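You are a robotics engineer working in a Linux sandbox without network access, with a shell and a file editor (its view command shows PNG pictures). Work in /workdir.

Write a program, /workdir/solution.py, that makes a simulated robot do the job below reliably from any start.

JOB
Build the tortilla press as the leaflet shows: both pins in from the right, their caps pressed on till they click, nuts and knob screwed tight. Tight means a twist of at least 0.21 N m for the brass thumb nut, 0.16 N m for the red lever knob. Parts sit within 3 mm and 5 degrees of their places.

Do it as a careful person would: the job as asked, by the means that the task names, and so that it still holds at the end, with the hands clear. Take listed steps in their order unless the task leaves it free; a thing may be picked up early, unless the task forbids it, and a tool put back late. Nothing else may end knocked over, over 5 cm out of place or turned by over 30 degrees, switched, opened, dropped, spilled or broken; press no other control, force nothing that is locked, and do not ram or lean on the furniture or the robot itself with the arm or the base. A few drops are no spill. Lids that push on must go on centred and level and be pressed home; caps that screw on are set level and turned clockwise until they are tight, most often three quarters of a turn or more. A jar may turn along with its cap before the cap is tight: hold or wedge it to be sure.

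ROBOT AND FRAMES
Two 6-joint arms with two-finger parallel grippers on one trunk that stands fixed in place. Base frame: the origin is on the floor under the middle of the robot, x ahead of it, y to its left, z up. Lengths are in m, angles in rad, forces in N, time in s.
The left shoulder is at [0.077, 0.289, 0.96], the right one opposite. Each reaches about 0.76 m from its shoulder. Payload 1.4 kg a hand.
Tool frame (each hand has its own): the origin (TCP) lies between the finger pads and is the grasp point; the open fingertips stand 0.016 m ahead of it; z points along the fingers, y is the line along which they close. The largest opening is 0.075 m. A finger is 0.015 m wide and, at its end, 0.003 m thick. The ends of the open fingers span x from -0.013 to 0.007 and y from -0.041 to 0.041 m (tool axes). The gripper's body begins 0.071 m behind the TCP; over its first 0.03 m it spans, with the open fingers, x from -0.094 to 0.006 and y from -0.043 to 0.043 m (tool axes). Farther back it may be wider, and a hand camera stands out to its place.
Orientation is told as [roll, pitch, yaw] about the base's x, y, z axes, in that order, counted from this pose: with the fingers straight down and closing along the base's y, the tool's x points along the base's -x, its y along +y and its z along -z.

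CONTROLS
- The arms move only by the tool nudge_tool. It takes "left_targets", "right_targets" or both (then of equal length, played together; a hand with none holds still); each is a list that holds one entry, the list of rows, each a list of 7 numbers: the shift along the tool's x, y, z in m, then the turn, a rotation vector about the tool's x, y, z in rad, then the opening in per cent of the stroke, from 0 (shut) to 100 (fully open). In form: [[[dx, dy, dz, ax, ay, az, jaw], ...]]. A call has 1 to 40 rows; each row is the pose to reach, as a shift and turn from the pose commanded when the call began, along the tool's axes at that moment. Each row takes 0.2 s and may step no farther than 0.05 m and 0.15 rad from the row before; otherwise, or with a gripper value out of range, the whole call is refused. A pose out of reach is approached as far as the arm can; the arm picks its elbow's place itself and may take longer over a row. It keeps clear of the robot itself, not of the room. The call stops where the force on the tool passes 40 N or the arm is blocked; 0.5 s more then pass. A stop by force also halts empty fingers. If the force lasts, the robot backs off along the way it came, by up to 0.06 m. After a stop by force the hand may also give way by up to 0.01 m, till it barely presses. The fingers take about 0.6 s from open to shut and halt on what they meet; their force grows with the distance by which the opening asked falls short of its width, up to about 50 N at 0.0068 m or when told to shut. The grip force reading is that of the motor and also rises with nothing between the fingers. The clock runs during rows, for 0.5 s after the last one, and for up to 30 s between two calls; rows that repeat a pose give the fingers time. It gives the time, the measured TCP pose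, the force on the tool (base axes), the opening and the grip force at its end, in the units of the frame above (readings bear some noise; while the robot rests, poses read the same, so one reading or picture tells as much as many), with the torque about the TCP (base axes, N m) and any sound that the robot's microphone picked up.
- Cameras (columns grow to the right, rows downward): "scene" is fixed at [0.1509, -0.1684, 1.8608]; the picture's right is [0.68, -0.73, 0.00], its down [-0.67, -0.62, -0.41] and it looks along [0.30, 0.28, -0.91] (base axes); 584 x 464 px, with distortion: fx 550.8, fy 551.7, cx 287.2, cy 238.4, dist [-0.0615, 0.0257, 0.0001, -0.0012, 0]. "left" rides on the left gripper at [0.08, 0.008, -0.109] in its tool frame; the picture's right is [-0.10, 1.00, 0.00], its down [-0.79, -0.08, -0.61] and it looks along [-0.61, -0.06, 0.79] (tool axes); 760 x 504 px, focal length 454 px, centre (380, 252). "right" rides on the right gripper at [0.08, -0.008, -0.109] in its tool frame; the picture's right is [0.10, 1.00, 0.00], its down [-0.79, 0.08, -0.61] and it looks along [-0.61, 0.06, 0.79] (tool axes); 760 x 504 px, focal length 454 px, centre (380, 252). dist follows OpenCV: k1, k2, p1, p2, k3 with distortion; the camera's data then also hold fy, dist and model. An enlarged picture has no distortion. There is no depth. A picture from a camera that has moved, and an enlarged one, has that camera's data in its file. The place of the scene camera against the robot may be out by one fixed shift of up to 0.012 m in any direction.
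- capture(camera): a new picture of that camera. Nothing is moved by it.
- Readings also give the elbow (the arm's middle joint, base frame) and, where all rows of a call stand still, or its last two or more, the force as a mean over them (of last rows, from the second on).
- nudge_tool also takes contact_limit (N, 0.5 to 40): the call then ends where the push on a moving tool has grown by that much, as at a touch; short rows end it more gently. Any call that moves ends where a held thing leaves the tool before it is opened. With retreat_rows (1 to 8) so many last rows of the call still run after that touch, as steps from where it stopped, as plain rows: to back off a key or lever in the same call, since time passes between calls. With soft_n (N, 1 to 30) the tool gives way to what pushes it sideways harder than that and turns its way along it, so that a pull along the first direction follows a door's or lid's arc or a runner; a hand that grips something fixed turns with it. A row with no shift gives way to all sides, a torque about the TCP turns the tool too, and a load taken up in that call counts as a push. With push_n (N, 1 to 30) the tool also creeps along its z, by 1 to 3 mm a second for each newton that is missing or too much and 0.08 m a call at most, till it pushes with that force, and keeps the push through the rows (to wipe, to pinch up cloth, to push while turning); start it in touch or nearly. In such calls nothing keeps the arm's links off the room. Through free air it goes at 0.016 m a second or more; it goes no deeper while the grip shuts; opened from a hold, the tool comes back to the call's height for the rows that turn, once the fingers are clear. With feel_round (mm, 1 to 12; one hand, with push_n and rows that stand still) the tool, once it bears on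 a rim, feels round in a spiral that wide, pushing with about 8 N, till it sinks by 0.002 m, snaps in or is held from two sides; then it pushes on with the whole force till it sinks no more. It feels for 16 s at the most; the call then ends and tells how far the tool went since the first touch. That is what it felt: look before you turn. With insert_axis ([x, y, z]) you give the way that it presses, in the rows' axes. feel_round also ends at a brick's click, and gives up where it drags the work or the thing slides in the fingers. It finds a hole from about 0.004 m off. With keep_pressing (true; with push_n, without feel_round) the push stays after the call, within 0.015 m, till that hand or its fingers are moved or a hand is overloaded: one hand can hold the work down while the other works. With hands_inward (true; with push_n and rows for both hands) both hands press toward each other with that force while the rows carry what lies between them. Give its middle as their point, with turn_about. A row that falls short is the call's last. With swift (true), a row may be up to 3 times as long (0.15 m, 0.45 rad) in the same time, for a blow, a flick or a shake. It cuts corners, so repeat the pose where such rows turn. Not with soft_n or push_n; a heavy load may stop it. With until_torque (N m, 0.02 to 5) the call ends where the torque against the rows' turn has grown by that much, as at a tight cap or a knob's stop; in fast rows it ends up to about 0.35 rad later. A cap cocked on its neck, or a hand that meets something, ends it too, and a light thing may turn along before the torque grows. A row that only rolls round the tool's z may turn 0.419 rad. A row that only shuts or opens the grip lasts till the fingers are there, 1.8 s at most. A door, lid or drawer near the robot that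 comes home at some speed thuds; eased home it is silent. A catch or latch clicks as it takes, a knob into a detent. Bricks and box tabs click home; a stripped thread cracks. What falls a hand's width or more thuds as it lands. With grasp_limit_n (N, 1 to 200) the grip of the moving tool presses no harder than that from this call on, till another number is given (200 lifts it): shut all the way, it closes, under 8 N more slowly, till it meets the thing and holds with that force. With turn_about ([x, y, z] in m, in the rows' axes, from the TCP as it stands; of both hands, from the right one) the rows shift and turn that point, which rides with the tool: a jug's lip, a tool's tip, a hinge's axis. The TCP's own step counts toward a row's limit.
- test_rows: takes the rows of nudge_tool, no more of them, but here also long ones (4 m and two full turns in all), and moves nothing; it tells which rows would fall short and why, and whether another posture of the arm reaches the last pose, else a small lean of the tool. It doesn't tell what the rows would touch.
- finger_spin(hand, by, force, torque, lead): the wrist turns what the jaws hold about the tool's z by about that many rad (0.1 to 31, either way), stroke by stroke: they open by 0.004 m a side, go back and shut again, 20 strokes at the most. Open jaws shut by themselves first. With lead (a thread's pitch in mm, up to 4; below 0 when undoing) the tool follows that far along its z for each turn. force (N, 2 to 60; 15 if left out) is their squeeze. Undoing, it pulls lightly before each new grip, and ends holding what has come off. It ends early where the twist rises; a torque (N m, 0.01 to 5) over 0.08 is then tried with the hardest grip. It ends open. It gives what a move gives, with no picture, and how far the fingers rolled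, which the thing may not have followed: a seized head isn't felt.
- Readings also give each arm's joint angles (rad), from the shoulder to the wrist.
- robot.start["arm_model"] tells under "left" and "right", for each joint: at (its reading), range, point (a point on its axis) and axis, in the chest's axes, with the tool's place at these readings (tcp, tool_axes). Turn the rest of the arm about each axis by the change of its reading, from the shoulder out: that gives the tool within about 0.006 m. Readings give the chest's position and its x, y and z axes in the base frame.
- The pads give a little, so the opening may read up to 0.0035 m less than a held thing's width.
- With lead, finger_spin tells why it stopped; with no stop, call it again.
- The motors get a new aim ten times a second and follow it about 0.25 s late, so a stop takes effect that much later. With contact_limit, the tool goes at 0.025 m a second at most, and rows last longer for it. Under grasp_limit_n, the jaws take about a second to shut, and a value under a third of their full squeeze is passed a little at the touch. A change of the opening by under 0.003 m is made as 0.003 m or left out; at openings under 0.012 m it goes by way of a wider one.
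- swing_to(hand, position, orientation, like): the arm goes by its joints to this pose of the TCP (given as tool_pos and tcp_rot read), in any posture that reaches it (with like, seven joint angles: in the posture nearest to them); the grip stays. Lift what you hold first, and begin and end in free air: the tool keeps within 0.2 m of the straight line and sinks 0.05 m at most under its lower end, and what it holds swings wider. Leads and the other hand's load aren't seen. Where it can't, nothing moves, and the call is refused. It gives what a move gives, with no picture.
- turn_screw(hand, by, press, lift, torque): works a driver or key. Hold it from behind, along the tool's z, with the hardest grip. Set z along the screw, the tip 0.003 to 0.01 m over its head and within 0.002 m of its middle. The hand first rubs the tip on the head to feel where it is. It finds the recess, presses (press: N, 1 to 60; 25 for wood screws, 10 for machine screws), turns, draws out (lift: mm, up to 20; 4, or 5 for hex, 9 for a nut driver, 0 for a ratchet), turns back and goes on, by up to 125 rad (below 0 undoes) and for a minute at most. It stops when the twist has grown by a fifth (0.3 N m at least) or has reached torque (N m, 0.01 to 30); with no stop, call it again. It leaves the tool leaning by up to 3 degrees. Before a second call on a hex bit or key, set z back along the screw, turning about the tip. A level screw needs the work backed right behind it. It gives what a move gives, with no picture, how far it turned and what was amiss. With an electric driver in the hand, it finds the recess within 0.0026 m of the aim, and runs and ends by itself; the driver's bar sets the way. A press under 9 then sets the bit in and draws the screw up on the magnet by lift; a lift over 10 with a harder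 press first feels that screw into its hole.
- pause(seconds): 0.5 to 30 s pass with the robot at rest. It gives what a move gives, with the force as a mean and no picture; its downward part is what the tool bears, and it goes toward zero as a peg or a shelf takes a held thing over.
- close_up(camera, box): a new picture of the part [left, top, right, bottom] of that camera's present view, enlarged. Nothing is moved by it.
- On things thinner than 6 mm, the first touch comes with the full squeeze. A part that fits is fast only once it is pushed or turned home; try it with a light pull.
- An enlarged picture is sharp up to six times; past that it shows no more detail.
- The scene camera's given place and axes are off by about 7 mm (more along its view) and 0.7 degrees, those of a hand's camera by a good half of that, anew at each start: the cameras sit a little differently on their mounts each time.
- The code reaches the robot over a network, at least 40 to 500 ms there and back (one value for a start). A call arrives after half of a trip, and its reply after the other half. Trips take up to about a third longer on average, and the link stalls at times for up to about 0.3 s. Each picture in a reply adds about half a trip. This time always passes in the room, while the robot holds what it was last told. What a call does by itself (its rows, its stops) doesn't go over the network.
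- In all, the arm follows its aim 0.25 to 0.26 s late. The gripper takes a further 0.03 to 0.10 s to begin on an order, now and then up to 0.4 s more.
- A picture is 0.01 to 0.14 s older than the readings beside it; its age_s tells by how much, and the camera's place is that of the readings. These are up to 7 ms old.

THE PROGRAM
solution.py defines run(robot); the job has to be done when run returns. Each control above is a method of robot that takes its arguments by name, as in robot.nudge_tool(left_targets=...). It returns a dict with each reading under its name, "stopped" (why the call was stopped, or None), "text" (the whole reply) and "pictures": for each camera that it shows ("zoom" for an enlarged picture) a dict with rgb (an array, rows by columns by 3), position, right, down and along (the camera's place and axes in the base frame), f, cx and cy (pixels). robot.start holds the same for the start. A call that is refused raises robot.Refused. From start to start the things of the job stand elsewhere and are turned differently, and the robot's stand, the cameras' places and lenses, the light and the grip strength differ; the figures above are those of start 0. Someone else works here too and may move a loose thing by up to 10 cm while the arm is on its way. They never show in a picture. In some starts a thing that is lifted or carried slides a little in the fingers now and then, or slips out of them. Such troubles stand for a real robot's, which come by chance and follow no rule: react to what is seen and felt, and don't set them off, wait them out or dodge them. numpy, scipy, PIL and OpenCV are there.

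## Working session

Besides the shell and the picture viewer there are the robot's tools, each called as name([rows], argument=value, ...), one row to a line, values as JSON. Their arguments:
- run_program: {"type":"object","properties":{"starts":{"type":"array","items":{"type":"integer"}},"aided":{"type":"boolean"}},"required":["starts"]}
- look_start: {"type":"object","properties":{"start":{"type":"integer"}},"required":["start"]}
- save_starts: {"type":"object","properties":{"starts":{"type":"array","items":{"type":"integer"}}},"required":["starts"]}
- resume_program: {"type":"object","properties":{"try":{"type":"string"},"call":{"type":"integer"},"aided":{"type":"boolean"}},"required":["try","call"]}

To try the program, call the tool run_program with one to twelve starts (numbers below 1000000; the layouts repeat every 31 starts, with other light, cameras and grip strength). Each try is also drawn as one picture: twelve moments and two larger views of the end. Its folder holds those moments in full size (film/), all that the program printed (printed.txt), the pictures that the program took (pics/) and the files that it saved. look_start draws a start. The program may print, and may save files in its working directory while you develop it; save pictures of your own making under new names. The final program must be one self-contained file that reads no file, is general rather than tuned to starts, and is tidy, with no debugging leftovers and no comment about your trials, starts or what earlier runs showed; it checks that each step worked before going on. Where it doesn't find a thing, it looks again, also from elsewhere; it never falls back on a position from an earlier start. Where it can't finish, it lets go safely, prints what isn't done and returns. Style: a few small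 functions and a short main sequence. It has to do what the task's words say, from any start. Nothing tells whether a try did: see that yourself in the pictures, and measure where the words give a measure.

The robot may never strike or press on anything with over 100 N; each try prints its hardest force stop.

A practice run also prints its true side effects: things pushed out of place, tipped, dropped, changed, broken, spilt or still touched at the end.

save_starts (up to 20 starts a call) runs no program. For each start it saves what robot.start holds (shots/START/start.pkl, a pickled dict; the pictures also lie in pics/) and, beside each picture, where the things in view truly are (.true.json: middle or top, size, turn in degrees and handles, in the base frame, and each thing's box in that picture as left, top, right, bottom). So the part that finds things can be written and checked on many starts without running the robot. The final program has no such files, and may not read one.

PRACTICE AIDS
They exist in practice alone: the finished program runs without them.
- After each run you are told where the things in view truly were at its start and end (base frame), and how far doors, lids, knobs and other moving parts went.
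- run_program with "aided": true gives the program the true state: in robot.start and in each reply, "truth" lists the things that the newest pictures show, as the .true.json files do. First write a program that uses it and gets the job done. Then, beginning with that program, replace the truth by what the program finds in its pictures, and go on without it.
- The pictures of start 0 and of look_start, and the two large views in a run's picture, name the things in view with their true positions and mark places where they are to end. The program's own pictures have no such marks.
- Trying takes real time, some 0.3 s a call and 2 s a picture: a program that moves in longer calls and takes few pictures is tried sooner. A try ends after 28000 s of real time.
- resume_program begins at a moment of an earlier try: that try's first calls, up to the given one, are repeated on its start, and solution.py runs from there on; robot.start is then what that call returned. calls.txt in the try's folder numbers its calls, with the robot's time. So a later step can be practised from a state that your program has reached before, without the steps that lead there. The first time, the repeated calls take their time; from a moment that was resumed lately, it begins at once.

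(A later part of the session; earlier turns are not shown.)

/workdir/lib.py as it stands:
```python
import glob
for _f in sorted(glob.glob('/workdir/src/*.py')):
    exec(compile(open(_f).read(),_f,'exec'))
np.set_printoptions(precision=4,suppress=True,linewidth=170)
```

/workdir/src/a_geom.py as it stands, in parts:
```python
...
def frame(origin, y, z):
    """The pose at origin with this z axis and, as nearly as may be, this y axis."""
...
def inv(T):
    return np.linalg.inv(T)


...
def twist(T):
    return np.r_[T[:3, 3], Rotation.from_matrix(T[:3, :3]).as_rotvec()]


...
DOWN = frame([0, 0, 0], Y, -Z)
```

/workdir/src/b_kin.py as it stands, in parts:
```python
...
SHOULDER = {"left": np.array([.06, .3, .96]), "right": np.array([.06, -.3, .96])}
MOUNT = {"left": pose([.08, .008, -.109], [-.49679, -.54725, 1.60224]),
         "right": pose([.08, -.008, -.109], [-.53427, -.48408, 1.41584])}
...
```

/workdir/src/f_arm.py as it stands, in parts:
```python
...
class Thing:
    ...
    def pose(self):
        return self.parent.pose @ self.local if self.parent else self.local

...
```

```bash
cd /workdir && cat src/g_plan.py src/h_cell.py exp_survey.py
```

```text
# ---------------------------------------------------------------- planning

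KEEP_OUT = Shape(hulls=[[(x, y, z) for y in (-250, 250) for x, z in ((155, 0), (250, 290), (400, 290), (400, 0))]])
TRUNK = Shape([((-300, -450, 0), (150, 450, 895), 0)], grain=200)
SWEEP = np.array([.5, .5, .35, .25, .2, .15])
BACK = pose(-.045 * Z)


def clearance(arm, q, width, solids, floor=BOARD, load=None):
    """For each posture, the gap between the arm (with its load) and the solids, beyond a margin for its errors."""
    chain = links(arm.side, np.atleast_2d(q))
    cloud = np.concatenate([place(T, shape.skin) for shape, T in hand_solids(np.eye(4), width)])
    margins = np.clip(.08 * norm(cloud * [1, 0, 1] - [0, 0, .01]), .0015, .015)
    if load:
        cloud = np.r_[cloud, place(load.local, load.kind.shape.skin[::1 + len(load.kind.shape.skin) // 300])]
    points = np.concatenate([place(chain[5] @ TOOL, cloud)] + [place(chain[j], LIMBS[j].skin) for j in (2, 3)], axis=1)
    gaps = np.minimum(points[..., 2] - floor, .06)
    low, high = points.min((0, 1)), points.max((0, 1))
    for shape, T in solids:
        box = place(T, shape.corners)
        if (box.min(0) < high + .05).all() and (box.max(0) > low - .05).all():
            near = ((points > box.min(0) - .05) & (points < box.max(0) + .05)).all(-1)
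            gaps[near] = np.minimum(gaps[near], shape.distance(place(inv(T), points[near])))
    gaps[:, :len(margins)] -= margins
    gaps[:, len(cloud):] -= .01
    return gaps.min(1)


def detours(arm, q):
    T = tool_pose(arm.side, q)
    inward = unit((SHOULDER[arm.side] - T[:3, 3]) * [1, 1, 0])
    lifted = [pose(up * Z + back * inward) @ T for up, back in product((.04, .1, .18), (0, .08, .18))]
    ways = [*joints_for(arm.side, np.array(lifted)), np.r_[q[0], 0, -.2, -.4, 0, q[5]]]
    return [q] + [way for way in ways if room(way) > .12]


def eased(corners, step):
    """Joint angles at most about a step apart along the corners, gentle at both ends, and how far each has come."""
    lengths = np.r_[0, np.cumsum(norm(np.diff(corners, axis=0) * SWEEP))]
    far = (1 - np.cos(np.linspace(0, np.pi, int(lengths[-1] / step * 1.5) + 4))) / 2 * lengths[-1]
    return np.array([np.interp(far, lengths, column) for column in np.transpose(corners)]).T, far


def route(arm, goal, width, solids, floor):
    """A short path of joint angles that keeps clear of everything, or None."""
    ends = clearance(arm, [arm.joints, goal], width, solids, floor, arm.held) - .002
    tracks = [[arm.joints, a, b, goal] for a in detours(arm, arm.joints) for b in detours(arm, goal)]
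    for corners in sorted(tracks, key=lambda corners: norm(np.diff(corners, axis=0) * SWEEP).sum()):
        path, far = eased(corners, .03)
        need = np.minimum(.018, np.minimum(ends[0] + .1 * far, ends[1] + .1 * (far[-1] - far)))
        if all((clearance(arm, path[k::4], width, solids, floor, arm.held) > need[k::4]).all() for k in (0, 2, 1, 3)):
            return eased(corners, .045)[0][1:]


class Station:
    """What it costs an arm to have a part along some poses, for each grasp and each like turn of the part."""

    def __init__(self, arm, kind, poses, solids, floor, grasps=None, force=0., spare=.12):
        self.arm, self.solids, self.floor, self.grasps = arm, solids, floor, grasps or kind.grasps
        hands = np.array([grasp.tool for grasp in self.grasps])[:, None, None]
        tools = np.array(poses) @ kind.likes[:, None] @ hands
        tools = np.concatenate([tools, tools[:, :, -1:] @ BACK], axis=2)
        self.q = joints_for(arm.side, tools)
        free = room(self.q - arm.errors[0]).min(-1)
        lowest = place(tools[:, :, -2], np.r_[PALM.corners[:8], LENS.corners[:8]])[..., 2].min(-1)
        self.cost = np.where((free > spare) & (lowest > floor + .008), 1, np.inf) * (
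            .15 / np.maximum(free - .08, .01) + .5 * (1 + tools[:, :, -2, 2, 2]) + .05 * abs(self.q[:, :, -2, 5]))
        if force:
            push = wrench(poses[-1][:3, 3], force * poses[-1][:3, 2])
            give = joint_twists(arm.side, self.q[:, :, -2]) @ push / STIFFNESS
            self.cost += np.where(room(self.q[:, :, -2] - arm.errors[0] - give) > .1, 6 * norm(give), np.inf)
        self.checked = np.zeros(self.cost.shape, bool)

    def clear(self, g, like):
        if not self.checked[g, like]:
            q = self.q[g, like]
            self.checked[g, like] = True
            gap = clearance(self.arm, np.r_[q, [(q[-1] + q[-2]) / 2]], self.grasps[g].opening, self.solids, self.floor)
            self.cost[g, like] += np.inf if gap.min() < 0 else 0
        return self.cost[g, like] < np.inf

    def best_like(self, g):
        return next((like for like in np.argsort(self.cost[g]) if self.cost[g, like] < np.inf and self.clear(g, like)), None)


def cheapest_grasp(*stations):
    """The cost and number of the grasp that looks best at all the stations."""
    costs = sum(station.cost.min(1) for station in stations) + [grasp.cost for grasp in stations[0].grasps]
    return costs.min(), costs.argmin()


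def best_plan(plans):
    """A plan is an extra cost and some legs, a leg the stations that one grasp has to serve. Gives the cheapest
    plan that is free of collisions, with a grasp for each leg."""
    def price(plan):
        return plan[0] + sum(cheapest_grasp(*leg)[0] for leg in plan[1])

    prices = np.array([price(plan) for plan in plans] + [np.inf])
    while prices.min() < np.inf:
        k = prices.argmin()
        grasps = [cheapest_grasp(*leg)[1] for leg in plans[k][1]]
        if price(plans[k]) <= prices[k]:
            all(station.best_like(g) is not None for leg, g in zip(plans[k][1], grasps) for station in leg)
            if price(plans[k]) <= prices[k]:
                return prices[k], plans[k], grasps
        prices[k] = price(plans[k])
    return np.inf, None, None


def viewpoints(arm, focus, distance, steep):
    """Postures that look at a point from about that far, the most promising first."""
    count = 5000
    toward = unit(RANDOM.normal(size=(count, 3)))
    toward[:, 2] = -abs(toward[:, 2])
    far = distance * RANDOM.uniform(.75, 1.35, count)
    cameras = frame(focus - toward * far[:, None], RANDOM.normal(size=(count, 3)), toward) @ pose(turn=-.22 * X)
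    q = joints_for(arm.side, cameras @ inv(arm.camera.local))
    merit = steep * -toward[:, 2] - abs(far / distance - 1) - .5 * norm((q - arm.joints) * SWEEP)
    keep = np.flatnonzero((room(q - arm.errors[0]) > .2) & (toward[:, 2] < -.25))
    keep = keep[np.argsort(-merit[keep])]
    return q[keep], cameras[keep], merit[keep]


def best_views(arm, focus, subjects, solids, floor, distance, steep, unlike=None):
    """Free postures from which the subjects (shapes with their poses) are seen well, the best first."""
    rated = []
    for q, camera, merit in zip(*viewpoints(arm, focus, distance, steep)):
        if clearance(arm, q, arm.width, solids, floor, arm.held)[0] > .025:
            hand = hand_solids(tool_pose(arm.side, q), arm.width)[1:]
            for shape, T in subjects:
                edges = Edges(View(camera), shape, T, hand + [solid for solid in solids if solid[0] is not shape])
                near = [norm(place(T, at) - focus) < distance / 3 + .05 for at in (edges.at, shape.at)]
                merit += 5 * np.sqrt(near[0].sum() / (near[1].sum() + 1))
            if unlike is not None:
                merit += 1.5 * norm(np.cross(unit(focus - unlike), unit(focus - camera[:3, 3])))
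            rated.append((merit, q))
            if len(rated) == 70:
                break
    return [q for _, q in sorted(rated, key=lambda item: -item[0])]


# ---------------------------------------------------------------- the work cell: travelling and looking

PATCH = Shape([((-110, -150, -1), (110, 150, 0), 0)], rings=[(2, (0, 0, 0), 70, 1)], grain=100)
PARTS = [("base", BASE), ("plate", PLATE), ("lever", LEVER), ("fork", FORK), ("long pin", LONG_PIN),
         ("short pin", SHORT_PIN), ("block", BLOCK), ("knob", KNOB), ("first cap", CAP), ("second cap", CAP),
         ("first nut", NUT), ("second nut", NUT)]


class Cell:
    def __init__(self, robot):
        self.belief = Belief()
        self.arms = [Arm(robot, side, self.belief) for side in SHOULDER]
        self.parts = {name: Thing(self.belief, name, kind) for name, kind in PARTS}
        self.base, self.finger = self.parts["base"], Thing(self.belief, "finger")
        self.origin = np.array([.38, .12, TABLE])
        self.floor, self.cradles, self.spots = TABLE + .12, [], []

    def other(self, arm):
        return self.arms[arm is self.arms[0]]

    def things(self, *but):
        return [(part.kind.shape, part.pose) for part in self.parts.values() if part.local is not None and part not in but]

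    def obstacles(self, *but):
        """The parts that lie still, the cradles, the robot's trunk and the zone behind the press where the leaflet stands."""
        held = [arm.held for arm in self.arms]
        return self.things(*but, *held) + self.cradles + [(TRUNK, np.eye(4)), (KEEP_OUT, pose(self.origin))]

    def around(self, arm):
        other = self.other(arm)
        return self.obstacles() + other.solids() + ([(other.held.kind.shape, other.held.pose)] if other.held else [])


def travel(cell, arm, q, jaw=None):
    """Takes the arm through free air to a posture."""
    width = arm.width if jaw is None else jaw
    path = route(arm, q, max(width, arm.width), cell.around(arm), cell.floor)
    if path is None:
        raise Trouble(f"no free way for the {arm.side} arm")
    if arm.adrift:
        arm.anchor()
    arm.trim *= 0
    if not arm.follow(path, jaw, rest=2):
        raise Trouble(f"the {arm.side} arm was stopped on its way")
    check_load(arm)


def check_load(arm):
    """Allows for a slide of the held part, and notices its loss."""
    part = arm.held
    if part and arm.width < arm.grasp.width - .006:
        arm.held, arm.carrying, part.parent, part.local = None, False, None, None
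        raise Trouble(f"the {part.name} slipped out of the fingers")
    if part:
        part.doubt([1.5, .2, 1.5], [.5, 2.5, .5], arm.pose @ pose(.008 * Z))


def park(cell, arm):
    home = np.array([.7 * np.sign(SHOULDER[arm.side][1]), -.1, 0, -.3, 0, 0])
    if norm(arm.joints - home) > .2:
        travel(cell, arm, home)


def aim_camera(cell, arm, focus, subjects, distance=.27, steep=1.5, unlike=None, extra=()):
    """Moves the arm to a good view of the subjects; tells whether there was one."""
    for q in best_views(arm, focus, subjects, cell.around(arm) + list(extra), cell.floor, distance, steep, unlike)[:4]:
        if route(arm, q, arm.width, cell.around(arm), cell.floor) is not None:
            travel(cell, arm, q)
            return True
    return False


def blockers(cell, arm, thing):
    return cell.things(thing) + arm.solids()[1:4] + cell.other(arm).solids()


def track(cell, arm, picture, thing, shape=None):
    """Fits a thing to the arm's newest picture and, if it fits, learns from it."""
    picture.camera = arm.camera.pose
    rates = adjoint(inv(thing.pose)) @ (thing.rates() - arm.camera.rates())
    rates[5] *= not (thing.kind and thing.kind.is_round)
    solids = [] if shape else blockers(cell, arm, thing)
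    fit = Fit(picture, shape or thing.kind.shape, thing.pose, rates @ cell.belief.cov @ rates.T, solids)
    if fit.good:
        cell.belief.update(rates, fit.info, fit.pull)
    picture.camera = arm.camera.pose
    return fit


def look(cell, arm, parts, focus=None):
    """Takes a picture and tells which of the parts it shows where they were expected."""
    picture = arm.picture(focus)
    order = [cell.base] * (cell.base not in parts and cell.base.local is not None) + list(parts)
    return [part for part in order if track(cell, arm, picture, part).good and part in parts]


def wide_look(cell, arm):
    """A whole picture, from which the camera's place on the hand and the arm's errors are learnt first."""
    picture = arm.picture()
    for s in BOTH if arm.width > .06 and not arm.held else ():
        cell.finger.attach(arm, arm.pose @ pose(s * arm.width / 2 * Y), spread(.3, .1))
        track(cell, arm, picture, cell.finger, FINGER_EDGES[s])
    if cell.base.local is not None:
        track(cell, arm, picture, cell.base)
    picture.blockers = arm.solids()[1:4] + cell.other(arm).solids()
    return picture


def sweep(cell, arm, x, y):
    """A whole picture of the table round a point, if the arm can take one."""
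    focus = np.array([x, y, BOARD])
    return [wide_look(cell, arm)] if aim_camera(cell, arm, focus, [(PATCH, pose(focus))], .36, 4) else []

import pickle,time,os
def things_of(t,T):
    if isinstance(t,dict):
        if 'name' in t: T[(t['name'],tuple(t['centre']))]=t
        else:
            for v in t.values(): things_of(v,T)
    elif isinstance(t,list):
        for v in t: things_of(v,T)
    return T
def run(robot):
    T=things_of(robot.start['truth'],{});b=[t for t in T.values() if t['name']=='press base'][0]
    cell=Cell(robot);log=[];t0=time.process_time()
    def keep(arm,pics):
        for p in pics:
            things_of(arm.reply['truth'],T)
            log.append(dict(side=arm.side,pic=arm.reply['pictures'][arm.side],camera=p.camera,reply={k:v for k,v in arm.reply.items() if k not in('truth','pictures')},way=arm.way,tool=arm.pose))
    for arm in cell.arms[::-1]: arm.follow([arm.joints],.075);park(cell,arm)
    for arm,s in zip(cell.arms,(1,-1)):
        keep(arm,sweep(cell,arm,.47,.12))
        if s==1:
            P=pose(b['centre'],Z*(b['yaw']+90)*DEG)@pose(-BASE.shape.middle)
            cell.base.attach(None,P,part_spread(BASE,P,2,[.4,.4,1]));cell.origin=np.r_[b['centre'][:2],TABLE]
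            wide_look(cell,arm)
        for dx,dy in((-.1,.27),(.06,.27),(0,.38)) if s==1 else((-.1,.24),(.06,.27)):
            keep(arm,sweep(cell,arm,cell.origin[0]+dx,cell.origin[1]+s*dy))
        park(cell,arm)
    pickle.dump((list(T.values()),log),open('log.pkl','wb'))
    print(len(log),round(time.process_time()-t0),os.cpu_count(),os.getcwd(),os.path.exists('/workdir/lib.py'))
```

run_program(starts=[0,1,2,3,4,5,6,7], aided=true)

```text
start 0: the program crashed; ended at 18 s after 8 calls; force stops 0; side effects: none; picture: runs/008_start0/film.png
truly, at the start (base frame, m): press base middle [0.536, 0.133, 0.772], turned -91.0 degrees; pressing plate middle [0.6, 0.342, 0.774], turned -174.0 degrees; pressure block middle [0.438, 0.378, 0.759], turned -153.0 degrees; lever fork middle [0.654, -0.128, 0.795], turned -92.0 degrees; press lever middle [0.484, 0.577, 0.765], turned -65.0 degrees; long pin middle [0.564, -0.137, 0.764], turned -2.0 degrees; short pin middle [0.505, -0.075, 0.764], turned -2.0 degrees; red pin cap middle [0.502, -0.164, 0.757], turned 178.0 degrees; red pin cap middle [0.5, -0.219, 0.757], turned 178.0 degrees; brass thumb nut middle [0.408, -0.018, 0.758], turned 40.0 degrees; brass thumb nut middle [0.4, -0.096, 0.758], turned 113.0 degrees; red lever knob middle [0.445, -0.227, 0.765], turned -106.0 degrees; red peg middle [0.46, -0.715, 0.748], turned -6.0 degrees; black prep board middle [0.548, -0.136, 0.752], turned -92.0 degrees; green peg middle [0.465, -0.77, 0.748], turned 5.0 degrees; blue prep board middle [0.55, 0.4, 0.744], turned -90.0 degrees
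truly, at the end (base frame, m): press base middle [0.536, 0.133, 0.772], turned -91.0 degrees; pressing plate middle [0.6, 0.342, 0.774], turned -174.0 degrees; pressure block middle [0.438, 0.378, 0.759], turned -153.0 degrees; lever fork middle [0.654, -0.128, 0.795], turned -92.0 degrees; press lever middle [0.484, 0.577, 0.765], turned -65.0 degrees; long pin middle [0.564, -0.137, 0.764], turned -2.0 degrees; short pin middle [0.505, -0.075, 0.764], turned -2.0 degrees; red pin cap middle [0.502, -0.164, 0.757], turned 178.0 degrees; red pin cap middle [0.5, -0.219, 0.757], turned 178.0 degrees; brass thumb nut middle [0.408, -0.018, 0.758], turned 40.0 degrees; brass thumb nut middle [0.4, -0.096, 0.758], turned 113.0 degrees; red lever knob middle [0.445, -0.227, 0.765], turned -106.0 degrees; blue prep board middle [0.55, 0.4, 0.744], turned -90.0 degrees; red peg middle [0.46, -0.715, 0.748], turned -6.0 degrees
Traceback (most recent call last):
  File "solution.py", line 1036, in run
    keep(arm,sweep(cell,arm,.47,.12))
             ~~~~~^^^^^^^^^^^^^^^^^^
  File "solution.py", line 1015, in sweep
    return [wide_look(cell, arm)] if aim_camera(cell, arm, focus, [(PATCH, pose(focus))], .36, 4) else []
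            ~~~~~~~~~^^^^^^^^^^^
  File "solution.py", line 1002, in wide_look
    picture = arm.picture()
  File "solution.py", line 698, in picture
    self.read(self.robot.capture(camera=self.side))
    ~~~~~~~~~^^^^^^^^^^^^^^^^^^^^^^^^^^^^^^^^^^^^^^
  File "solution.py", line 664, in read
    T = pose(reply[self.side + "_tool_pos"], Rotation.from_euler("xyz", reply[self.side + "_tcp_rot"]).as_rotvec())
             ~~~~~^^^^^^^^^^^^^^^^^^^^^^^^^
KeyError: 'left_tool_pos'

start 1: the program crashed; ended at 18 s after 8 calls; force stops 0; side effects: none; picture: runs/008_start1/film.png
truly, at the start (base frame, m): press base middle [0.455, 0.063, 0.772], turned 89.0 degrees; pressing plate middle [0.457, 0.271, 0.774], turned -90.0 degrees; pressure block middle [0.313, 0.328, 0.759], turned -172.0 degrees; lever fork middle [0.555, -0.17, 0.795], turned -90.0 degrees; press lever middle [0.435, 0.448, 0.768], turned -89.0 degrees; long pin middle [0.466, -0.181, 0.764], turned 0.0 degrees; short pin middle [0.405, -0.121, 0.764], turned 0.0 degrees; red pin cap middle [0.404, -0.21, 0.757], turned 180.0 degrees; red pin cap middle [0.404, -0.265, 0.757], turned 180.0 degrees; brass thumb nut middle [0.288, 0.023, 0.75], turned 159.0 degrees; brass thumb nut middle [0.359, -0.065, 0.758], turned 118.0 degrees; red lever knob middle [0.334, -0.228, 0.765], turned 103.0 degrees; blue prep board middle [0.436, 0.353, 0.744], turned -89.0 degrees; red peg middle [0.36, -0.765, 0.748], turned -6.0 degrees; black prep board middle [0.45, -0.18, 0.752], turned -90.0 degrees
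truly, at the end (base frame, m): press base middle [0.455, 0.063, 0.772], turned 89.0 degrees; pressing plate middle [0.457, 0.271, 0.774], turned -90.0 degrees; pressure block middle [0.313, 0.328, 0.759], turned -172.0 degrees; lever fork middle [0.555, -0.17, 0.795], turned -90.0 degrees; press lever middle [0.435, 0.448, 0.768], turned -89.0 degrees; long pin middle [0.466, -0.181, 0.764], turned 0.0 degrees; short pin middle [0.405, -0.121, 0.764], turned 0.0 degrees; red pin cap middle [0.404, -0.21, 0.757], turned 180.0 degrees; red pin cap middle [0.404, -0.265, 0.757], turned 180.0 degrees; brass thumb nut middle [0.288, 0.023, 0.75], turned 159.0 degrees; brass thumb nut middle [0.359, -0.065, 0.758], turned 118.0 degrees; red lever knob middle [0.334, -0.228, 0.765], turned 103.0 degrees; blue prep board middle [0.436, 0.353, 0.744], turned -89.0 degrees; red peg middle [0.36, -0.765, 0.748], turned -6.0 degrees
Traceback (most recent call last):
  File "solution.py", line 1036, in run
    keep(arm,sweep(cell,arm,.47,.12))
             ~~~~~^^^^^^^^^^^^^^^^^^
  File "solution.py", line 1015, in sweep
    return [wide_look(cell, arm)] if aim_camera(cell, arm, focus, [(PATCH, pose(focus))], .36, 4) else []
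            ~~~~~~~~~^^^^^^^^^^^
  File "solution.py", line 1002, in wide_look
    picture = arm.picture()
  File "solution.py", line 698, in picture
    self.read(self.robot.capture(camera=self.side))
    ~~~~~~~~~^^^^^^^^^^^^^^^^^^^^^^^^^^^^^^^^^^^^^^
  File "solution.py", line 664, in read
    T = pose(reply[self.side + "_tool_pos"], Rotation.from_euler("xyz", reply[self.side + "_tcp_rot"]).as_rotvec())
             ~~~~~^^^^^^^^^^^^^^^^^^^^^^^^^
KeyError: 'left_tool_pos'

start 2: the program crashed; ended at 15 s after 8 calls; force stops 0; side effects: none; picture: runs/008_start2/film.png
truly, at the start (base frame, m): press base middle [0.565, 0.032, 0.772], turned -91.0 degrees; pressing plate middle [0.581, 0.252, 0.774], turned -97.0 degrees; pressure block middle [0.435, 0.164, 0.757], turned 173.0 degrees; lever fork middle [0.675, -0.202, 0.795], turned -105.0 degrees; press lever middle [0.554, 0.396, 0.768], turned -97.0 degrees; long pin middle [0.57, -0.242, 0.764], turned -1.0 degrees; short pin middle [0.511, -0.181, 0.764], turned -1.0 degrees; red pin cap middle [0.509, -0.27, 0.757], turned 179.0 degrees; red pin cap middle [0.508, -0.325, 0.757], turned 179.0 degrees; brass thumb nut middle [0.453, -0.091, 0.75], turned -56.0 degrees; brass thumb nut middle [0.448, -0.247, 0.758], turned 135.0 degrees; red lever knob middle [0.461, -0.331, 0.765], turned -85.0 degrees; blue prep board middle [0.543, 0.301, 0.744], turned -97.0 degrees
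truly, at the end (base frame, m): press base middle [0.565, 0.032, 0.772], turned -91.0 degrees; pressing plate middle [0.581, 0.252, 0.774], turned -97.0 degrees; pressure block middle [0.435, 0.164, 0.757], turned 173.0 degrees; lever fork middle [0.675, -0.202, 0.795], turned -105.0 degrees; press lever middle [0.554, 0.396, 0.768], turned -97.0 degrees; long pin middle [0.57, -0.242, 0.764], turned -1.0 degrees; short pin middle [0.511, -0.181, 0.764], turned -1.0 degrees; red pin cap middle [0.509, -0.27, 0.757], turned 179.0 degrees; red pin cap middle [0.508, -0.325, 0.757], turned 179.0 degrees; brass thumb nut middle [0.453, -0.091, 0.75], turned -56.0 degrees; brass thumb nut middle [0.448, -0.247, 0.758], turned 135.0 degrees; red lever knob middle [0.461, -0.331, 0.765], turned -85.0 degrees; blue prep board middle [0.543, 0.301, 0.744], turned -97.0 degrees
Traceback (most recent call last):
  File "solution.py", line 1036, in run
    keep(arm,sweep(cell,arm,.47,.12))
             ~~~~~^^^^^^^^^^^^^^^^^^
  File "solution.py", line 1015, in sweep
    return [wide_look(cell, arm)] if aim_camera(cell, arm, focus, [(PATCH, pose(focus))], .36, 4) else []
            ~~~~~~~~~^^^^^^^^^^^
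  File "solution.py", line 1002, in wide_look
    picture = arm.picture()
  File "solution.py", line 698, in picture
    self.read(self.robot.capture(camera=self.side))
    ~~~~~~~~~^^^^^^^^^^^^^^^^^^^^^^^^^^^^^^^^^^^^^^
  File "solution.py", line 664, in read
    T = pose(reply[self.side + "_tool_pos"], Rotation.from_euler("xyz", reply[self.side + "_tcp_rot"]).as_rotvec())
             ~~~~~^^^^^^^^^^^^^^^^^^^^^^^^^
KeyError: 'left_tool_pos'

start 3: the program crashed; ended at 20 s after 8 calls; force stops 0; side effects: none; picture: runs/008_start3/film.png
truly, at the start (base frame, m): press base middle [0.459, 0.066, 0.772], turned -97.0 degrees; pressing plate middle [0.443, 0.267, 0.774], turned -88.0 degrees; pressure block middle [0.3, 0.293, 0.759], turned 123.0 degrees; lever fork middle [0.555, -0.17, 0.795], turned -90.0 degrees; press lever middle [0.508, 0.506, 0.765], turned -104.0 degrees; long pin middle [0.466, -0.181, 0.764], turned 0.0 degrees; short pin middle [0.405, -0.121, 0.764], turned 0.0 degrees; red pin cap middle [0.404, -0.21, 0.757], turned 180.0 degrees; red pin cap middle [0.404, -0.265, 0.757], turned 180.0 degrees; brass thumb nut middle [0.312, -0.079, 0.758], turned 32.0 degrees; brass thumb nut middle [0.357, -0.188, 0.758], turned -21.0 degrees; red lever knob middle [0.317, -0.241, 0.765], turned 167.0 degrees; blue prep board middle [0.43, 0.342, 0.744], turned -88.0 degrees; red peg middle [0.36, -0.765, 0.748], turned -6.0 degrees; black prep board middle [0.45, -0.18, 0.752], turned -90.0 degrees; green peg middle [0.365, -0.82, 0.748], turned 5.0 degrees
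truly, at the end (base frame, m): press base middle [0.459, 0.066, 0.772], turned -97.0 degrees; pressing plate middle [0.443, 0.267, 0.774], turned -88.0 degrees; pressure block middle [0.3, 0.293, 0.759], turned 123.0 degrees; lever fork middle [0.555, -0.17, 0.795], turned -90.0 degrees; press lever middle [0.508, 0.506, 0.765], turned -104.0 degrees; long pin middle [0.466, -0.181, 0.764], turned 0.0 degrees; short pin middle [0.405, -0.121, 0.764], turned 0.0 degrees; red pin cap middle [0.404, -0.21, 0.757], turned 180.0 degrees; red pin cap middle [0.404, -0.265, 0.757], turned 180.0 degrees; brass thumb nut middle [0.312, -0.079, 0.758], turned 32.0 degrees; brass thumb nut middle [0.357, -0.188, 0.758], turned -21.0 degrees; red lever knob middle [0.317, -0.241, 0.765], turned 167.0 degrees; blue prep board middle [0.43, 0.342, 0.744], turned -88.0 degrees; red peg middle [0.36, -0.765, 0.748], turned -6.0 degrees
Traceback (most recent call last):
  File "solution.py", line 1036, in run
    keep(arm,sweep(cell,arm,.47,.12))
             ~~~~~^^^^^^^^^^^^^^^^^^
  File "solution.py", line 1015, in sweep
    return [wide_look(cell, arm)] if aim_camera(cell, arm, focus, [(PATCH, pose(focus))], .36, 4) else []
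            ~~~~~~~~~^^^^^^^^^^^
  File "solution.py", line 1002, in wide_look
    picture = arm.picture()
  File "solution.py", line 698, in picture
    self.read(self.robot.capture(camera=self.side))
    ~~~~~~~~~^^^^^^^^^^^^^^^^^^^^^^^^^^^^^^^^^^^^^^
  File "solution.py", line 664, in read
    T = pose(reply[self.side + "_tool_pos"], Rotation.from_euler("xyz", reply[self.side + "_tcp_rot"]).as_rotvec())
             ~~~~~^^^^^^^^^^^^^^^^^^^^^^^^^
KeyError: 'left_tool_pos'

start 4: the program crashed; ended at 19 s after 8 calls; force stops 0; side effects: none; picture: runs/008_start4/film.png
truly, at the start (base frame, m): press base middle [0.449, 0.118, 0.772], turned -94.0 degrees; pressing plate middle [0.494, 0.352, 0.774], turned -91.0 degrees; pressure block middle [0.336, 0.36, 0.759], turned 8.0 degrees; lever fork middle [0.587, -0.125, 0.795], turned -90.0 degrees; press lever middle [0.454, 0.493, 0.768], turned -91.0 degrees; long pin middle [0.465, -0.131, 0.764], turned 0.0 degrees; short pin middle [0.405, -0.071, 0.764], turned 0.0 degrees; red pin cap middle [0.404, -0.16, 0.757], turned 180.0 degrees; red pin cap middle [0.404, -0.215, 0.757], turned 180.0 degrees; brass thumb nut middle [0.306, -0.034, 0.758], turned -144.0 degrees; brass thumb nut middle [0.331, -0.094, 0.758], turned -147.0 degrees; red lever knob middle [0.327, -0.205, 0.765], turned 45.0 degrees; blue prep board middle [0.451, 0.398, 0.744], turned -91.0 degrees; black prep board middle [0.45, -0.13, 0.752], turned -90.0 degrees
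truly, at the end (base frame, m): press base middle [0.449, 0.118, 0.772], turned -94.0 degrees; pressing plate middle [0.494, 0.352, 0.774], turned -91.0 degrees; pressure block middle [0.336, 0.36, 0.759], turned 8.0 degrees; lever fork middle [0.587, -0.125, 0.795], turned -90.0 degrees; press lever middle [0.454, 0.493, 0.768], turned -91.0 degrees; long pin middle [0.465, -0.131, 0.764], turned 0.0 degrees; short pin middle [0.405, -0.071, 0.764], turned 0.0 degrees; red pin cap middle [0.404, -0.16, 0.757], turned 180.0 degrees; red pin cap middle [0.404, -0.215, 0.757], turned 180.0 degrees; brass thumb nut middle [0.306, -0.034, 0.758], turned -144.0 degrees; brass thumb nut middle [0.331, -0.094, 0.758], turned -147.0 degrees; red lever knob middle [0.327, -0.205, 0.765], turned 45.0 degrees; blue prep board middle [0.451, 0.398, 0.744], turned -91.0 degrees; red peg middle [0.36, -0.715, 0.748], turned -6.0 degrees; green peg middle [0.365, -0.77, 0.748], turned 5.0 degrees; press leaflet middle [0.749, 0.159, 0.873], turned -95.0 degrees
Traceback (most recent call last):
  File "solution.py", line 1036, in run
    keep(arm,sweep(cell,arm,.47,.12))
             ~~~~~^^^^^^^^^^^^^^^^^^
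  File "solution.py", line 1015, in sweep
    return [wide_look(cell, arm)] if aim_camera(cell, arm, focus, [(PATCH, pose(focus))], .36, 4) else []
            ~~~~~~~~~^^^^^^^^^^^
  File "solution.py", line 1002, in wide_look
    picture = arm.picture()
  File "solution.py", line 698, in picture
    self.read(self.robot.capture(camera=self.side))
    ~~~~~~~~~^^^^^^^^^^^^^^^^^^^^^^^^^^^^^^^^^^^^^^
  File "solution.py", line 664, in read
    T = pose(reply[self.side + "_tool_pos"], Rotation.from_euler("xyz", reply[self.side + "_tcp_rot"]).as_rotvec())
             ~~~~~^^^^^^^^^^^^^^^^^^^^^^^^^
KeyError: 'left_tool_pos'

start 5: the program crashed; ended at 17 s after 8 calls; force stops 0; side effects: none; picture: runs/008_start5/film.png
truly, at the start (base frame, m): press base middle [0.419, 0.222, 0.772], turned -86.0 degrees; pressing plate middle [0.487, 0.445, 0.774], turned -84.0 degrees; pressure block middle [0.301, 0.431, 0.759], turned 6.0 degrees; lever fork middle [0.555, -0.02, 0.795], turned -90.0 degrees; press lever middle [0.421, 0.601, 0.768], turned -78.0 degrees; long pin middle [0.465, -0.031, 0.764], turned 0.0 degrees; short pin middle [0.405, 0.029, 0.764], turned 0.0 degrees; red pin cap middle [0.404, -0.06, 0.757], turned 180.0 degrees; red pin cap middle [0.404, -0.115, 0.757], turned 180.0 degrees; brass thumb nut middle [0.332, 0.074, 0.758], turned -100.0 degrees; brass thumb nut middle [0.308, 0.002, 0.758], turned 87.0 degrees; red lever knob middle [0.315, -0.08, 0.765], turned -178.0 degrees; red peg middle [0.36, -0.615, 0.748], turned -6.0 degrees; blue prep board middle [0.439, 0.485, 0.744], turned -84.0 degrees; green peg middle [0.365, -0.67, 0.748], turned 5.0 degrees; blue tin middle [0.51, -0.655, 0.765], turned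 90.0 degrees
truly, at the end (base frame, m): press base middle [0.419, 0.222, 0.772], turned -86.0 degrees; pressing plate middle [0.487, 0.445, 0.774], turned -84.0 degrees; pressure block middle [0.301, 0.431, 0.759], turned 6.0 degrees; lever fork middle [0.555, -0.02, 0.795], turned -90.0 degrees; press lever middle [0.421, 0.601, 0.768], turned -78.0 degrees; long pin middle [0.465, -0.031, 0.764], turned 0.0 degrees; short pin middle [0.405, 0.029, 0.764], turned 0.0 degrees; red pin cap middle [0.404, -0.06, 0.757], turned 180.0 degrees; red pin cap middle [0.404, -0.115, 0.757], turned 180.0 degrees; brass thumb nut middle [0.332, 0.074, 0.758], turned -100.0 degrees; brass thumb nut middle [0.308, 0.002, 0.758], turned 87.0 degrees; red lever knob middle [0.315, -0.08, 0.765], turned -178.0 degrees; red peg middle [0.36, -0.615, 0.748], turned -6.0 degrees; blue prep board middle [0.439, 0.485, 0.744], turned -84.0 degrees; green peg middle [0.365, -0.67, 0.748], turned 5.0 degrees; pink peg middle [0.35, -0.725, 0.748], turned -2.0 degrees
Traceback (most recent call last):
  File "solution.py", line 1036, in run
    keep(arm,sweep(cell,arm,.47,.12))
             ~~~~~^^^^^^^^^^^^^^^^^^
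  File "solution.py", line 1015, in sweep
    return [wide_look(cell, arm)] if aim_camera(cell, arm, focus, [(PATCH, pose(focus))], .36, 4) else []
            ~~~~~~~~~^^^^^^^^^^^
  File "solution.py", line 1002, in wide_look
    picture = arm.picture()
  File "solution.py", line 698, in picture
    self.read(self.robot.capture(camera=self.side))
    ~~~~~~~~~^^^^^^^^^^^^^^^^^^^^^^^^^^^^^^^^^^^^^^
  File "solution.py", line 664, in read
    T = pose(reply[self.side + "_tool_pos"], Rotation.from_euler("xyz", reply[self.side + "_tcp_rot"]).as_rotvec())
             ~~~~~^^^^^^^^^^^^^^^^^^^^^^^^^
KeyError: 'left_tool_pos'

start 6: the program crashed; ended at 20 s after 8 calls; force stops 0; side effects: none; picture: runs/008_start6/film.png
truly, at the start (base frame, m): press base middle [0.532, 0.173, 0.772], turned -91.0 degrees; pressing plate middle [0.598, 0.397, 0.774], turned -88.0 degrees; pressure block middle [0.389, 0.327, 0.756], turned -169.0 degrees; lever fork middle [0.655, -0.07, 0.795], turned -90.0 degrees; press lever middle [0.551, 0.535, 0.768], turned -88.0 degrees; long pin middle [0.565, -0.08, 0.764], turned 0.0 degrees; short pin middle [0.505, -0.021, 0.764], turned 0.0 degrees; red pin cap middle [0.504, -0.11, 0.757], turned 180.0 degrees; red pin cap middle [0.504, -0.165, 0.757], turned 180.0 degrees; brass thumb nut middle [0.416, 0.026, 0.758], turned 77.0 degrees; brass thumb nut middle [0.453, -0.025, 0.758], turned -117.0 degrees; red lever knob middle [0.439, -0.133, 0.765], turned -158.0 degrees; red peg middle [0.46, -0.665, 0.748], turned -6.0 degrees; black prep board middle [0.55, -0.08, 0.752], turned -90.0 degrees; green peg middle [0.465, -0.72, 0.748], turned 5.0 degrees; pink peg middle [0.45, -0.775, 0.748], turned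 -2.0 degrees
truly, at the end (base frame, m): press base middle [0.532, 0.173, 0.772], turned -91.0 degrees; pressing plate middle [0.598, 0.397, 0.774], turned -88.0 degrees; pressure block middle [0.389, 0.327, 0.756], turned -169.0 degrees; lever fork middle [0.655, -0.07, 0.795], turned -90.0 degrees; press lever middle [0.551, 0.535, 0.768], turned -88.0 degrees; long pin middle [0.565, -0.08, 0.764], turned 0.0 degrees; short pin middle [0.505, -0.021, 0.764], turned 0.0 degrees; red pin cap middle [0.504, -0.11, 0.757], turned 180.0 degrees; red pin cap middle [0.504, -0.165, 0.757], turned 180.0 degrees; brass thumb nut middle [0.416, 0.026, 0.758], turned 77.0 degrees; brass thumb nut middle [0.453, -0.025, 0.758], turned -117.0 degrees; red lever knob middle [0.439, -0.133, 0.765], turned -158.0 degrees; blue prep board middle [0.553, 0.44, 0.744], turned -88.0 degrees; red peg middle [0.46, -0.665, 0.748], turned -6.0 degrees; green peg middle [0.465, -0.72, 0.748], turned 5.0 degrees
Traceback (most recent call last):
  File "solution.py", line 1036, in run
    keep(arm,sweep(cell,arm,.47,.12))
             ~~~~~^^^^^^^^^^^^^^^^^^
  File "solution.py", line 1015, in sweep
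    return [wide_look(cell, arm)] if aim_camera(cell, arm, focus, [(PATCH, pose(focus))], .36, 4) else []
            ~~~~~~~~~^^^^^^^^^^^
  File "solution.py", line 1002, in wide_look
    picture = arm.picture()
  File "solution.py", line 698, in picture
    self.read(self.robot.capture(camera=self.side))
    ~~~~~~~~~^^^^^^^^^^^^^^^^^^^^^^^^^^^^^^^^^^^^^^
  File "solution.py", line 664, in read
    T = pose(reply[self.side + "_tool_pos"], Rotation.from_euler("xyz", reply[self.side + "_tcp_rot"]).as_rotvec())
             ~~~~~^^^^^^^^^^^^^^^^^^^^^^^^^
KeyError: 'left_tool_pos'

start 7: the program crashed; ended at 23 s after 8 calls; force stops 0; side effects: none; picture: runs/008_start7/film.png
truly, at the start (base frame, m): press base middle [0.56, 0.13, 0.772], turned -90.0 degrees; pressing plate middle [0.548, 0.338, 0.774], turned -171.0 degrees; pressure block middle [0.407, 0.357, 0.759], turned 101.0 degrees; lever fork middle [0.668, -0.099, 0.795], turned -72.0 degrees; press lever middle [0.539, 0.491, 0.768], turned -92.0 degrees; long pin middle [0.565, -0.131, 0.764], turned 0.0 degrees; short pin middle [0.505, -0.071, 0.764], turned 0.0 degrees; red pin cap middle [0.504, -0.16, 0.757], turned 180.0 degrees; red pin cap middle [0.504, -0.215, 0.757], turned 180.0 degrees; brass thumb nut middle [0.513, 0.01, 0.75], turned -97.0 degrees; brass thumb nut middle [0.408, -0.113, 0.758], turned -55.0 degrees; red lever knob middle [0.412, -0.238, 0.765], turned 177.0 degrees; black prep board middle [0.55, -0.13, 0.752], turned -90.0 degrees; blue prep board middle [0.534, 0.396, 0.744], turned -92.0 degrees
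truly, at the end (base frame, m): press base middle [0.56, 0.13, 0.772], turned -90.0 degrees; pressing plate middle [0.548, 0.338, 0.774], turned -171.0 degrees; pressure block middle [0.407, 0.357, 0.759], turned 101.0 degrees; lever fork middle [0.668, -0.099, 0.795], turned -72.0 degrees; press lever middle [0.539, 0.491, 0.768], turned -92.0 degrees; long pin middle [0.565, -0.131, 0.764], turned 0.0 degrees; short pin middle [0.505, -0.071, 0.764], turned 0.0 degrees; red pin cap middle [0.504, -0.16, 0.757], turned 180.0 degrees; red pin cap middle [0.504, -0.215, 0.757], turned 180.0 degrees; brass thumb nut middle [0.513, 0.01, 0.75], turned -97.0 degrees; brass thumb nut middle [0.408, -0.113, 0.758], turned -55.0 degrees; red lever knob middle [0.412, -0.238, 0.765], turned 177.0 degrees; blue prep board middle [0.534, 0.396, 0.744], turned -92.0 degrees; red peg middle [0.46, -0.715, 0.748], turned -6.0 degrees
Traceback (most recent call last):
  File "solution.py", line 1036, in run
    keep(arm,sweep(cell,arm,.47,.12))
             ~~~~~^^^^^^^^^^^^^^^^^^
  File "solution.py", line 1015, in sweep
    return [wide_look(cell, arm)] if aim_camera(cell, arm, focus, [(PATCH, pose(focus))], .36, 4) else []
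            ~~~~~~~~~^^^^^^^^^^^
  File "solution.py", line 1002, in wide_look
    picture = arm.picture()
  File "solution.py", line 698, in picture
    self.read(self.robot.capture(camera=self.side))
    ~~~~~~~~~^^^^^^^^^^^^^^^^^^^^^^^^^^^^^^^^^^^^^^
  File "solution.py", line 664, in read
    T = pose(reply[self.side + "_tool_pos"], Rotation.from_euler("xyz", reply[self.side + "_tcp_rot"]).as_rotvec())
             ~~~~~^^^^^^^^^^^^^^^^^^^^^^^^^
KeyError: 'left_tool_pos'
```

```bash
cd /workdir && cat tpaint.py tfind.py ttrack.py ov.py mont.py tl.py
```

```text
from lib import *
import pickle
from tl import truth
KINDS={'press base':BASE,'pressing plate':PLATE,'pressure block':BLOCK,'lever fork':FORK,'press lever':LEVER,'long pin':LONG_PIN,'short pin':SHORT_PIN,'red pin cap':CAP,'brass thumb nut':NUT,'red lever knob':KNOB}
def from_truth(t):
    k=KINDS[t['name']];yaw=t['yaw']*DEG
    if not k.is_round: R=pose(turn=Z*(yaw+np.pi/2))
    elif k in(LONG_PIN,SHORT_PIN): R=pose(turn=Z*(yaw-np.pi/2))@pose(turn=Y*np.pi/2)
    elif k is CAP: R=pose(turn=Z*(yaw-np.pi/2))@pose(turn=Y*np.pi/2)
    elif k is NUT: R=pose(turn=Y*t['tilt']*DEG)
    else: R=pose(turn=Z*yaw)@pose(turn=Y*95*DEG)
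    return k,pose(t['centre'])@R@pose(-k.shape.middle)
if __name__=='__main__':
  out={}
  for s in range(16):
    d=pickle.load(open(f'shots/{s}/start.pkl','rb'))
    T=[(t['name'],*from_truth(t)) for t in truth(s) if t['name'] in KINDS]
    for side in('left','right'):
        p=d['pictures'][side];pic=Picture(p,frame(p['position'],p['down'],p['along']))
        L=-np.diff(np.log(np.maximum(pic.soft-22,1)),axis=2)
        for n,k,P in T:
            u=pic.project(place(inv(pic.camera)@P,k.core))
            if k in(BASE,PLATE,LEVER,FORK):
                ok=pic.inside(u)&(u[:,1]<200)
                if ok.sum()>10: out.setdefault(n,[]).append(np.r_[s,np.median(L[u[ok,1].astype(int),u[ok,0].astype(int)],0)])
  for n,v in out.items(): print(n,np.array(v).round(2).tolist())
from tpaint import *
import time,sys
def run(f):
    T,log=pickle.load(open(f'runs/{f}/log.pkl','rb'))
    things,cams=pickle.load(open(f'/tmp/trk_{f}.pkl','rb'));res={}
    bx=[P for n,P in things if n=='press base'][0][0,3]
    for e,C in list(zip(log,cams))[::2]:
        pic=Picture(e['pic'],nudged(C,RANDOM.normal(size=6)*[.003,.003,.003,.01,.01,.01]))
        hand=hand_solids(pic.camera@inv(MOUNT[e['side']]),e['reply'][e['side']+'_grip_width'])[1:]
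        for name,k in KINDS.items():
            true=[P for n,P in things if n==name]
            others=[(KINDS[n].shape,P) for n,P in things if n!=name and KINDS[n].shape.radius>k.shape.radius]
            vis=max(len(Edges(pic,k.shape,P,hand+others).at)/max(1,(~k.shape.hides(k.shape.outline(place(inv(P),C[:3,3]))[0],place(inv(P),C[:3,3]))).sum()) for P in true)
            def allowed(xy):
                ok=xy[:,0]<bx+.17
                for S,P in others: ok&=S.distance(place(inv(P),np.c_[xy,np.full(len(xy),.756)]))>.004
                return ok
            t0=time.time();fits=[]
            for P in candidates(pic,k,k.rests[0],allowed):
                fit=Fit(pic,k.shape,P,part_spread(k,P,[5,5,5],3),hand+others)
                if fit.count:
                    u=pic.project(place(fit.edges.seen,k.core));col=pic.paint_score(u,k.paint)
                    full=(~k.shape.hides(k.shape.outline(place(inv(fit.pose),C[:3,3]))[0],place(inv(fit.pose),C[:3,3]))).sum()
                    pts=np.array([k.shape.middle+[0,0,.02],k.shape.middle+[.02,0,0]*np.array(not k.is_round)])
                    err=min(norm(place(inv(pic.camera)@fit.pose,pts)-place(inv(C)@Q@L,pts)).max() for Q in true for L in k.likes)
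                    fits.append((fit.share,fit.count/full,col,err))
            res.setdefault(name,[]).append((vis,time.time()-t0,fits))
    return res
if __name__=='__main__':
    for f in sys.argv[1:]: pickle.dump(run(f),open(f'/tmp/find_{f}.pkl','wb'))
from tpaint import *
import time,sys
class Fake:
    def __init__(s,reply): s.start=reply
def track(belief,picture,arm,thing,shape,solids,good=.6):
    picture.camera=arm.camera.pose
    rates=adjoint(inv(thing.pose))@(thing.rates()-arm.camera.rates())
    if thing.kind and thing.kind.is_round: rates[5]=0
    fit=Fit(picture,shape,thing.pose,rates@belief.cov@rates.T,solids)
    if fit.share>good: belief.update(rates,fit.info,fit.pull)
    return fit
def run(f):
    T,log=pickle.load(open(f'runs/{f}/log.pkl','rb'))
    B=Belief();things=[]
    for t in T:
        if t['name'] in KINDS:
            k,P=from_truth(t);th=Thing(B,t['name'],k);th.truth=P
            th.attach(None,P,part_spread(k,P,[4,4,3] if k is not BASE else [1,1,.5],[.4,.4,1] if k is BASE else 3));things.append(th)
    things.sort(key=lambda t:-t.kind.shape.radius)
    arms={sd:Arm(Fake([e for e in log if e['side']==sd][0]['reply']),sd,B) for sd in SHOULDER}
    fg=Thing(B,'finger');out=[];stats={};cols={}
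    for e in log:
        a=arms[e['side']];a.way=np.sign(joints_for(a.side,e['cmd'])-e['q0']);a.read(e['reply'])
        pic=Picture(e['pic'],a.camera.pose);before=a.camera.pose;t0=time.time();s=''
        if a.width>.07:
            for sg in BOTH:
                fg.attach(a,a.pose@pose(sg*a.width/2*Y),spread(.3,.1))
                s+=f" F{track(B,pic,a,fg,FINGER_EDGES[sg],[]).share:.2f}"
        for th in things:
            fit=track(B,pic,a,th,th.kind.shape,a.solids()[1:4]+[(o.kind.shape,o.pose) for o in things if o is not th])
            if fit.count:
                stats.setdefault(th.name,[]).append((fit.share,fit.count))
                if fit.count>.3*len(th.kind.shape.at):
                    u=pic.project(place(fit.edges.seen,th.kind.core));u=u[pic.inside(u)&unhidden(place(th.pose,th.kind.core),pic.camera[:3,3],a.solids()[2:4])]
                    if len(u)>10: cols.setdefault(th.name,[]).append(np.median(-np.diff(np.log(np.maximum(pic.soft-22,1)),axis=2)[u[:,1].astype(int),u[:,0].astype(int)],0))
        d=twist(inv(before@pose([0,0,.2]))@a.camera.pose@pose([0,0,.2]))*1000
        out.append((e,a.camera.pose,a.solids(),d,time.time()-t0))
    print(f,'time/pic',np.mean([o[4] for o in out]).round(2))
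    for sd in arms:
        d=np.array([o[3] for o in out if o[0]['side']==sd]);print(' ',sd,'first',d[0].round(0),'later rms',np.sqrt((d[4:]**2).mean(0)).round(1),'mount',(twist(inv(MOUNT[sd])@arms[sd].camera.local)*1000).round(1))
        print('    ',(arms[sd].errors[:3]*1000).round(1).tolist())
    for n,v in stats.items():
        v=np.array(v);print('  ',n,len(v),np.percentile(v[:,0],[0,10,50,90]).round(2),[(twist(inv(t.truth@pose(t.kind.shape.middle))@t.pose@pose(t.kind.shape.middle))*1000).round(1).tolist() for t in things if t.name==n][0],'col',np.percentile(cols.get(n,[[0,0]]),[10,50,90],axis=0).T.round(2).tolist())
    pickle.dump(([(t.name,t.pose) for t in things],[o[1] for o in out]),open(f'/tmp/trk_{f}.pkl','wb'))
for f in sys.argv[1:]: run(f)
from lib import *
def overlay(pic,items,solids=(),scale=2,crop=None):
    im=cv2.resize(pic.rgb,None,fx=scale,fy=scale,interpolation=cv2.INTER_CUBIC);U=[]
    for S,T in items:
        e=Edges(pic,S,T,[s for s in list(solids)+list(items) if s[1] is not T]);U.append(e.pixels)
        for u in (e.pixels+.5)*scale-.5: cv2.circle(im,(int(u[0]*16),int(u[1]*16)),14,(0,255,0),-1,cv2.LINE_AA,4)
    if crop and len(U[0]):
        c=(U[0].mean(0)*scale).astype(int);c=np.clip(c,crop,np.array(im.shape[1::-1])-crop);im=im[c[1]-crop:c[1]+crop,c[0]-crop:c[0]+crop]
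    return im
import sys
from PIL import Image
def mont(files,cols,out='/tmp/m.png',scale=1.0):
    ims=[Image.open(f).convert('RGB') if isinstance(f,str) else Image.fromarray(f) for f in files]
    w=max(i.width for i in ims);h=max(i.height for i in ims)
    rows=(len(ims)+cols-1)//cols
    W=Image.new('RGB',(w*cols,h*rows))
    for k,i in enumerate(ims): W.paste(i,(w*(k%cols),h*(k//cols)))
    if scale!=1: W=W.resize((int(W.width*scale),int(W.height*scale)),Image.LANCZOS)
    W.save(out)
if __name__=='__main__':
    mont(sys.argv[3:],int(sys.argv[1]),scale=float(sys.argv[2]))
import pickle,json,sys
import numpy as np
def truth(s):
    out={}
    for c in ['scene','left','right']:
        t=json.load(open(f'shots/{s}/pics/000_{c}.true.json'))
        for x in t['things']:
            key=(x['name'],tuple(x['centre']))
            out[key]=x
    return list(out.values())
```

```bash
cd /workdir && ls runs/*/pics/*zoom*.json | head -3; f=$(ls runs/*/pics/*zoom*.json | head -1); cat $f; echo; grep -n "close_up\|capture" old/*.py | head; cat > /tmp/a.py <<'E'
import sys; sys.path.insert(0,'/workdir')
from lib import *
import pickle
for s in range(0,16,3):
    d=pickle.load(open(f'/workdir/shots/{s}/start.pkl','rb'))
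    for side in SHOULDER:
        T=pose(d[side+"_tool_pos"], Rotation.from_euler("xyz", d[side + "_tcp_rot"]).as_rotvec())@DOWN
        p=d['pictures'][side]
        C=frame(p['position'],p['down'],p['along'])
        print(s,side,(twist(inv(MOUNT[side])@inv(T)@C)*1000).round(1),p['f'],p['cx'],p['cy'])
E
python /tmp/a.py
```

```text
runs/002_start2/pics/001_zoom.json
runs/002_start2/pics/002_zoom.json
runs/002_start2/pics/003_zoom.json
{"position": [0.3134, 0.1367, 1.8527], "right": [-0.4572, -0.8894, 0.0], "down": [-0.8609, 0.4425, -0.251], "along": [0.2233, -0.1148, -0.968], "f": 2424.2, "cx": 797.8, "cy": 988.6, "age_s": 0.118}
old/exp_collect.py:47:            c=robot.capture(camera=side)
old/exp_press.py:26:        c=robot.capture(camera='scene')
0 left [ 1.1 -0.7 -0.1  1.1  0.7 -1.7] 453.5 380.0 252.0
0 right [ 0.7  0.6 -0.   0.7  1.2  0. ] 453.5 380.0 252.0
3 left [-0.6 -0.3 -0.4  1.4 -0.1  0.7] 453.5 380.0 252.0
3 right [ 0.3  0.  -0.7  1.8  0.3  0.4] 453.5 380.0 252.0
6 left [ 0.7 -0.2  1.8 -1.2 -1.8 -1.7] 453.5 380.0 252.0
6 right [ 0.4  0.8  0.2 -0.2 -1.6 -2. ] 453.5 380.0 252.0
9 left [-1.4 -0.3  0.4  0.3  1.  -1.1] 453.5 380.0 252.0
9 right [-0.2 -0.4 -1.   0.6  0.6 -1.1] 453.5 380.0 252.0
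12 left [ 1.3 -0.8  0.2  0.6 -1.5 -0.8] 453.5 380.0 252.0
12 right [ 0.9  1.   0.   0.4 -0.2 -3.1] 453.5 380.0 252.0
15 left [ 1.1 -0.1 -0.2 -1.6  0.  -0.1] 453.5 380.0 252.0
15 right [ 0.5  0.7  0.3  0.2 -0.1 -0.1] 453.5 380.0 252.0
```

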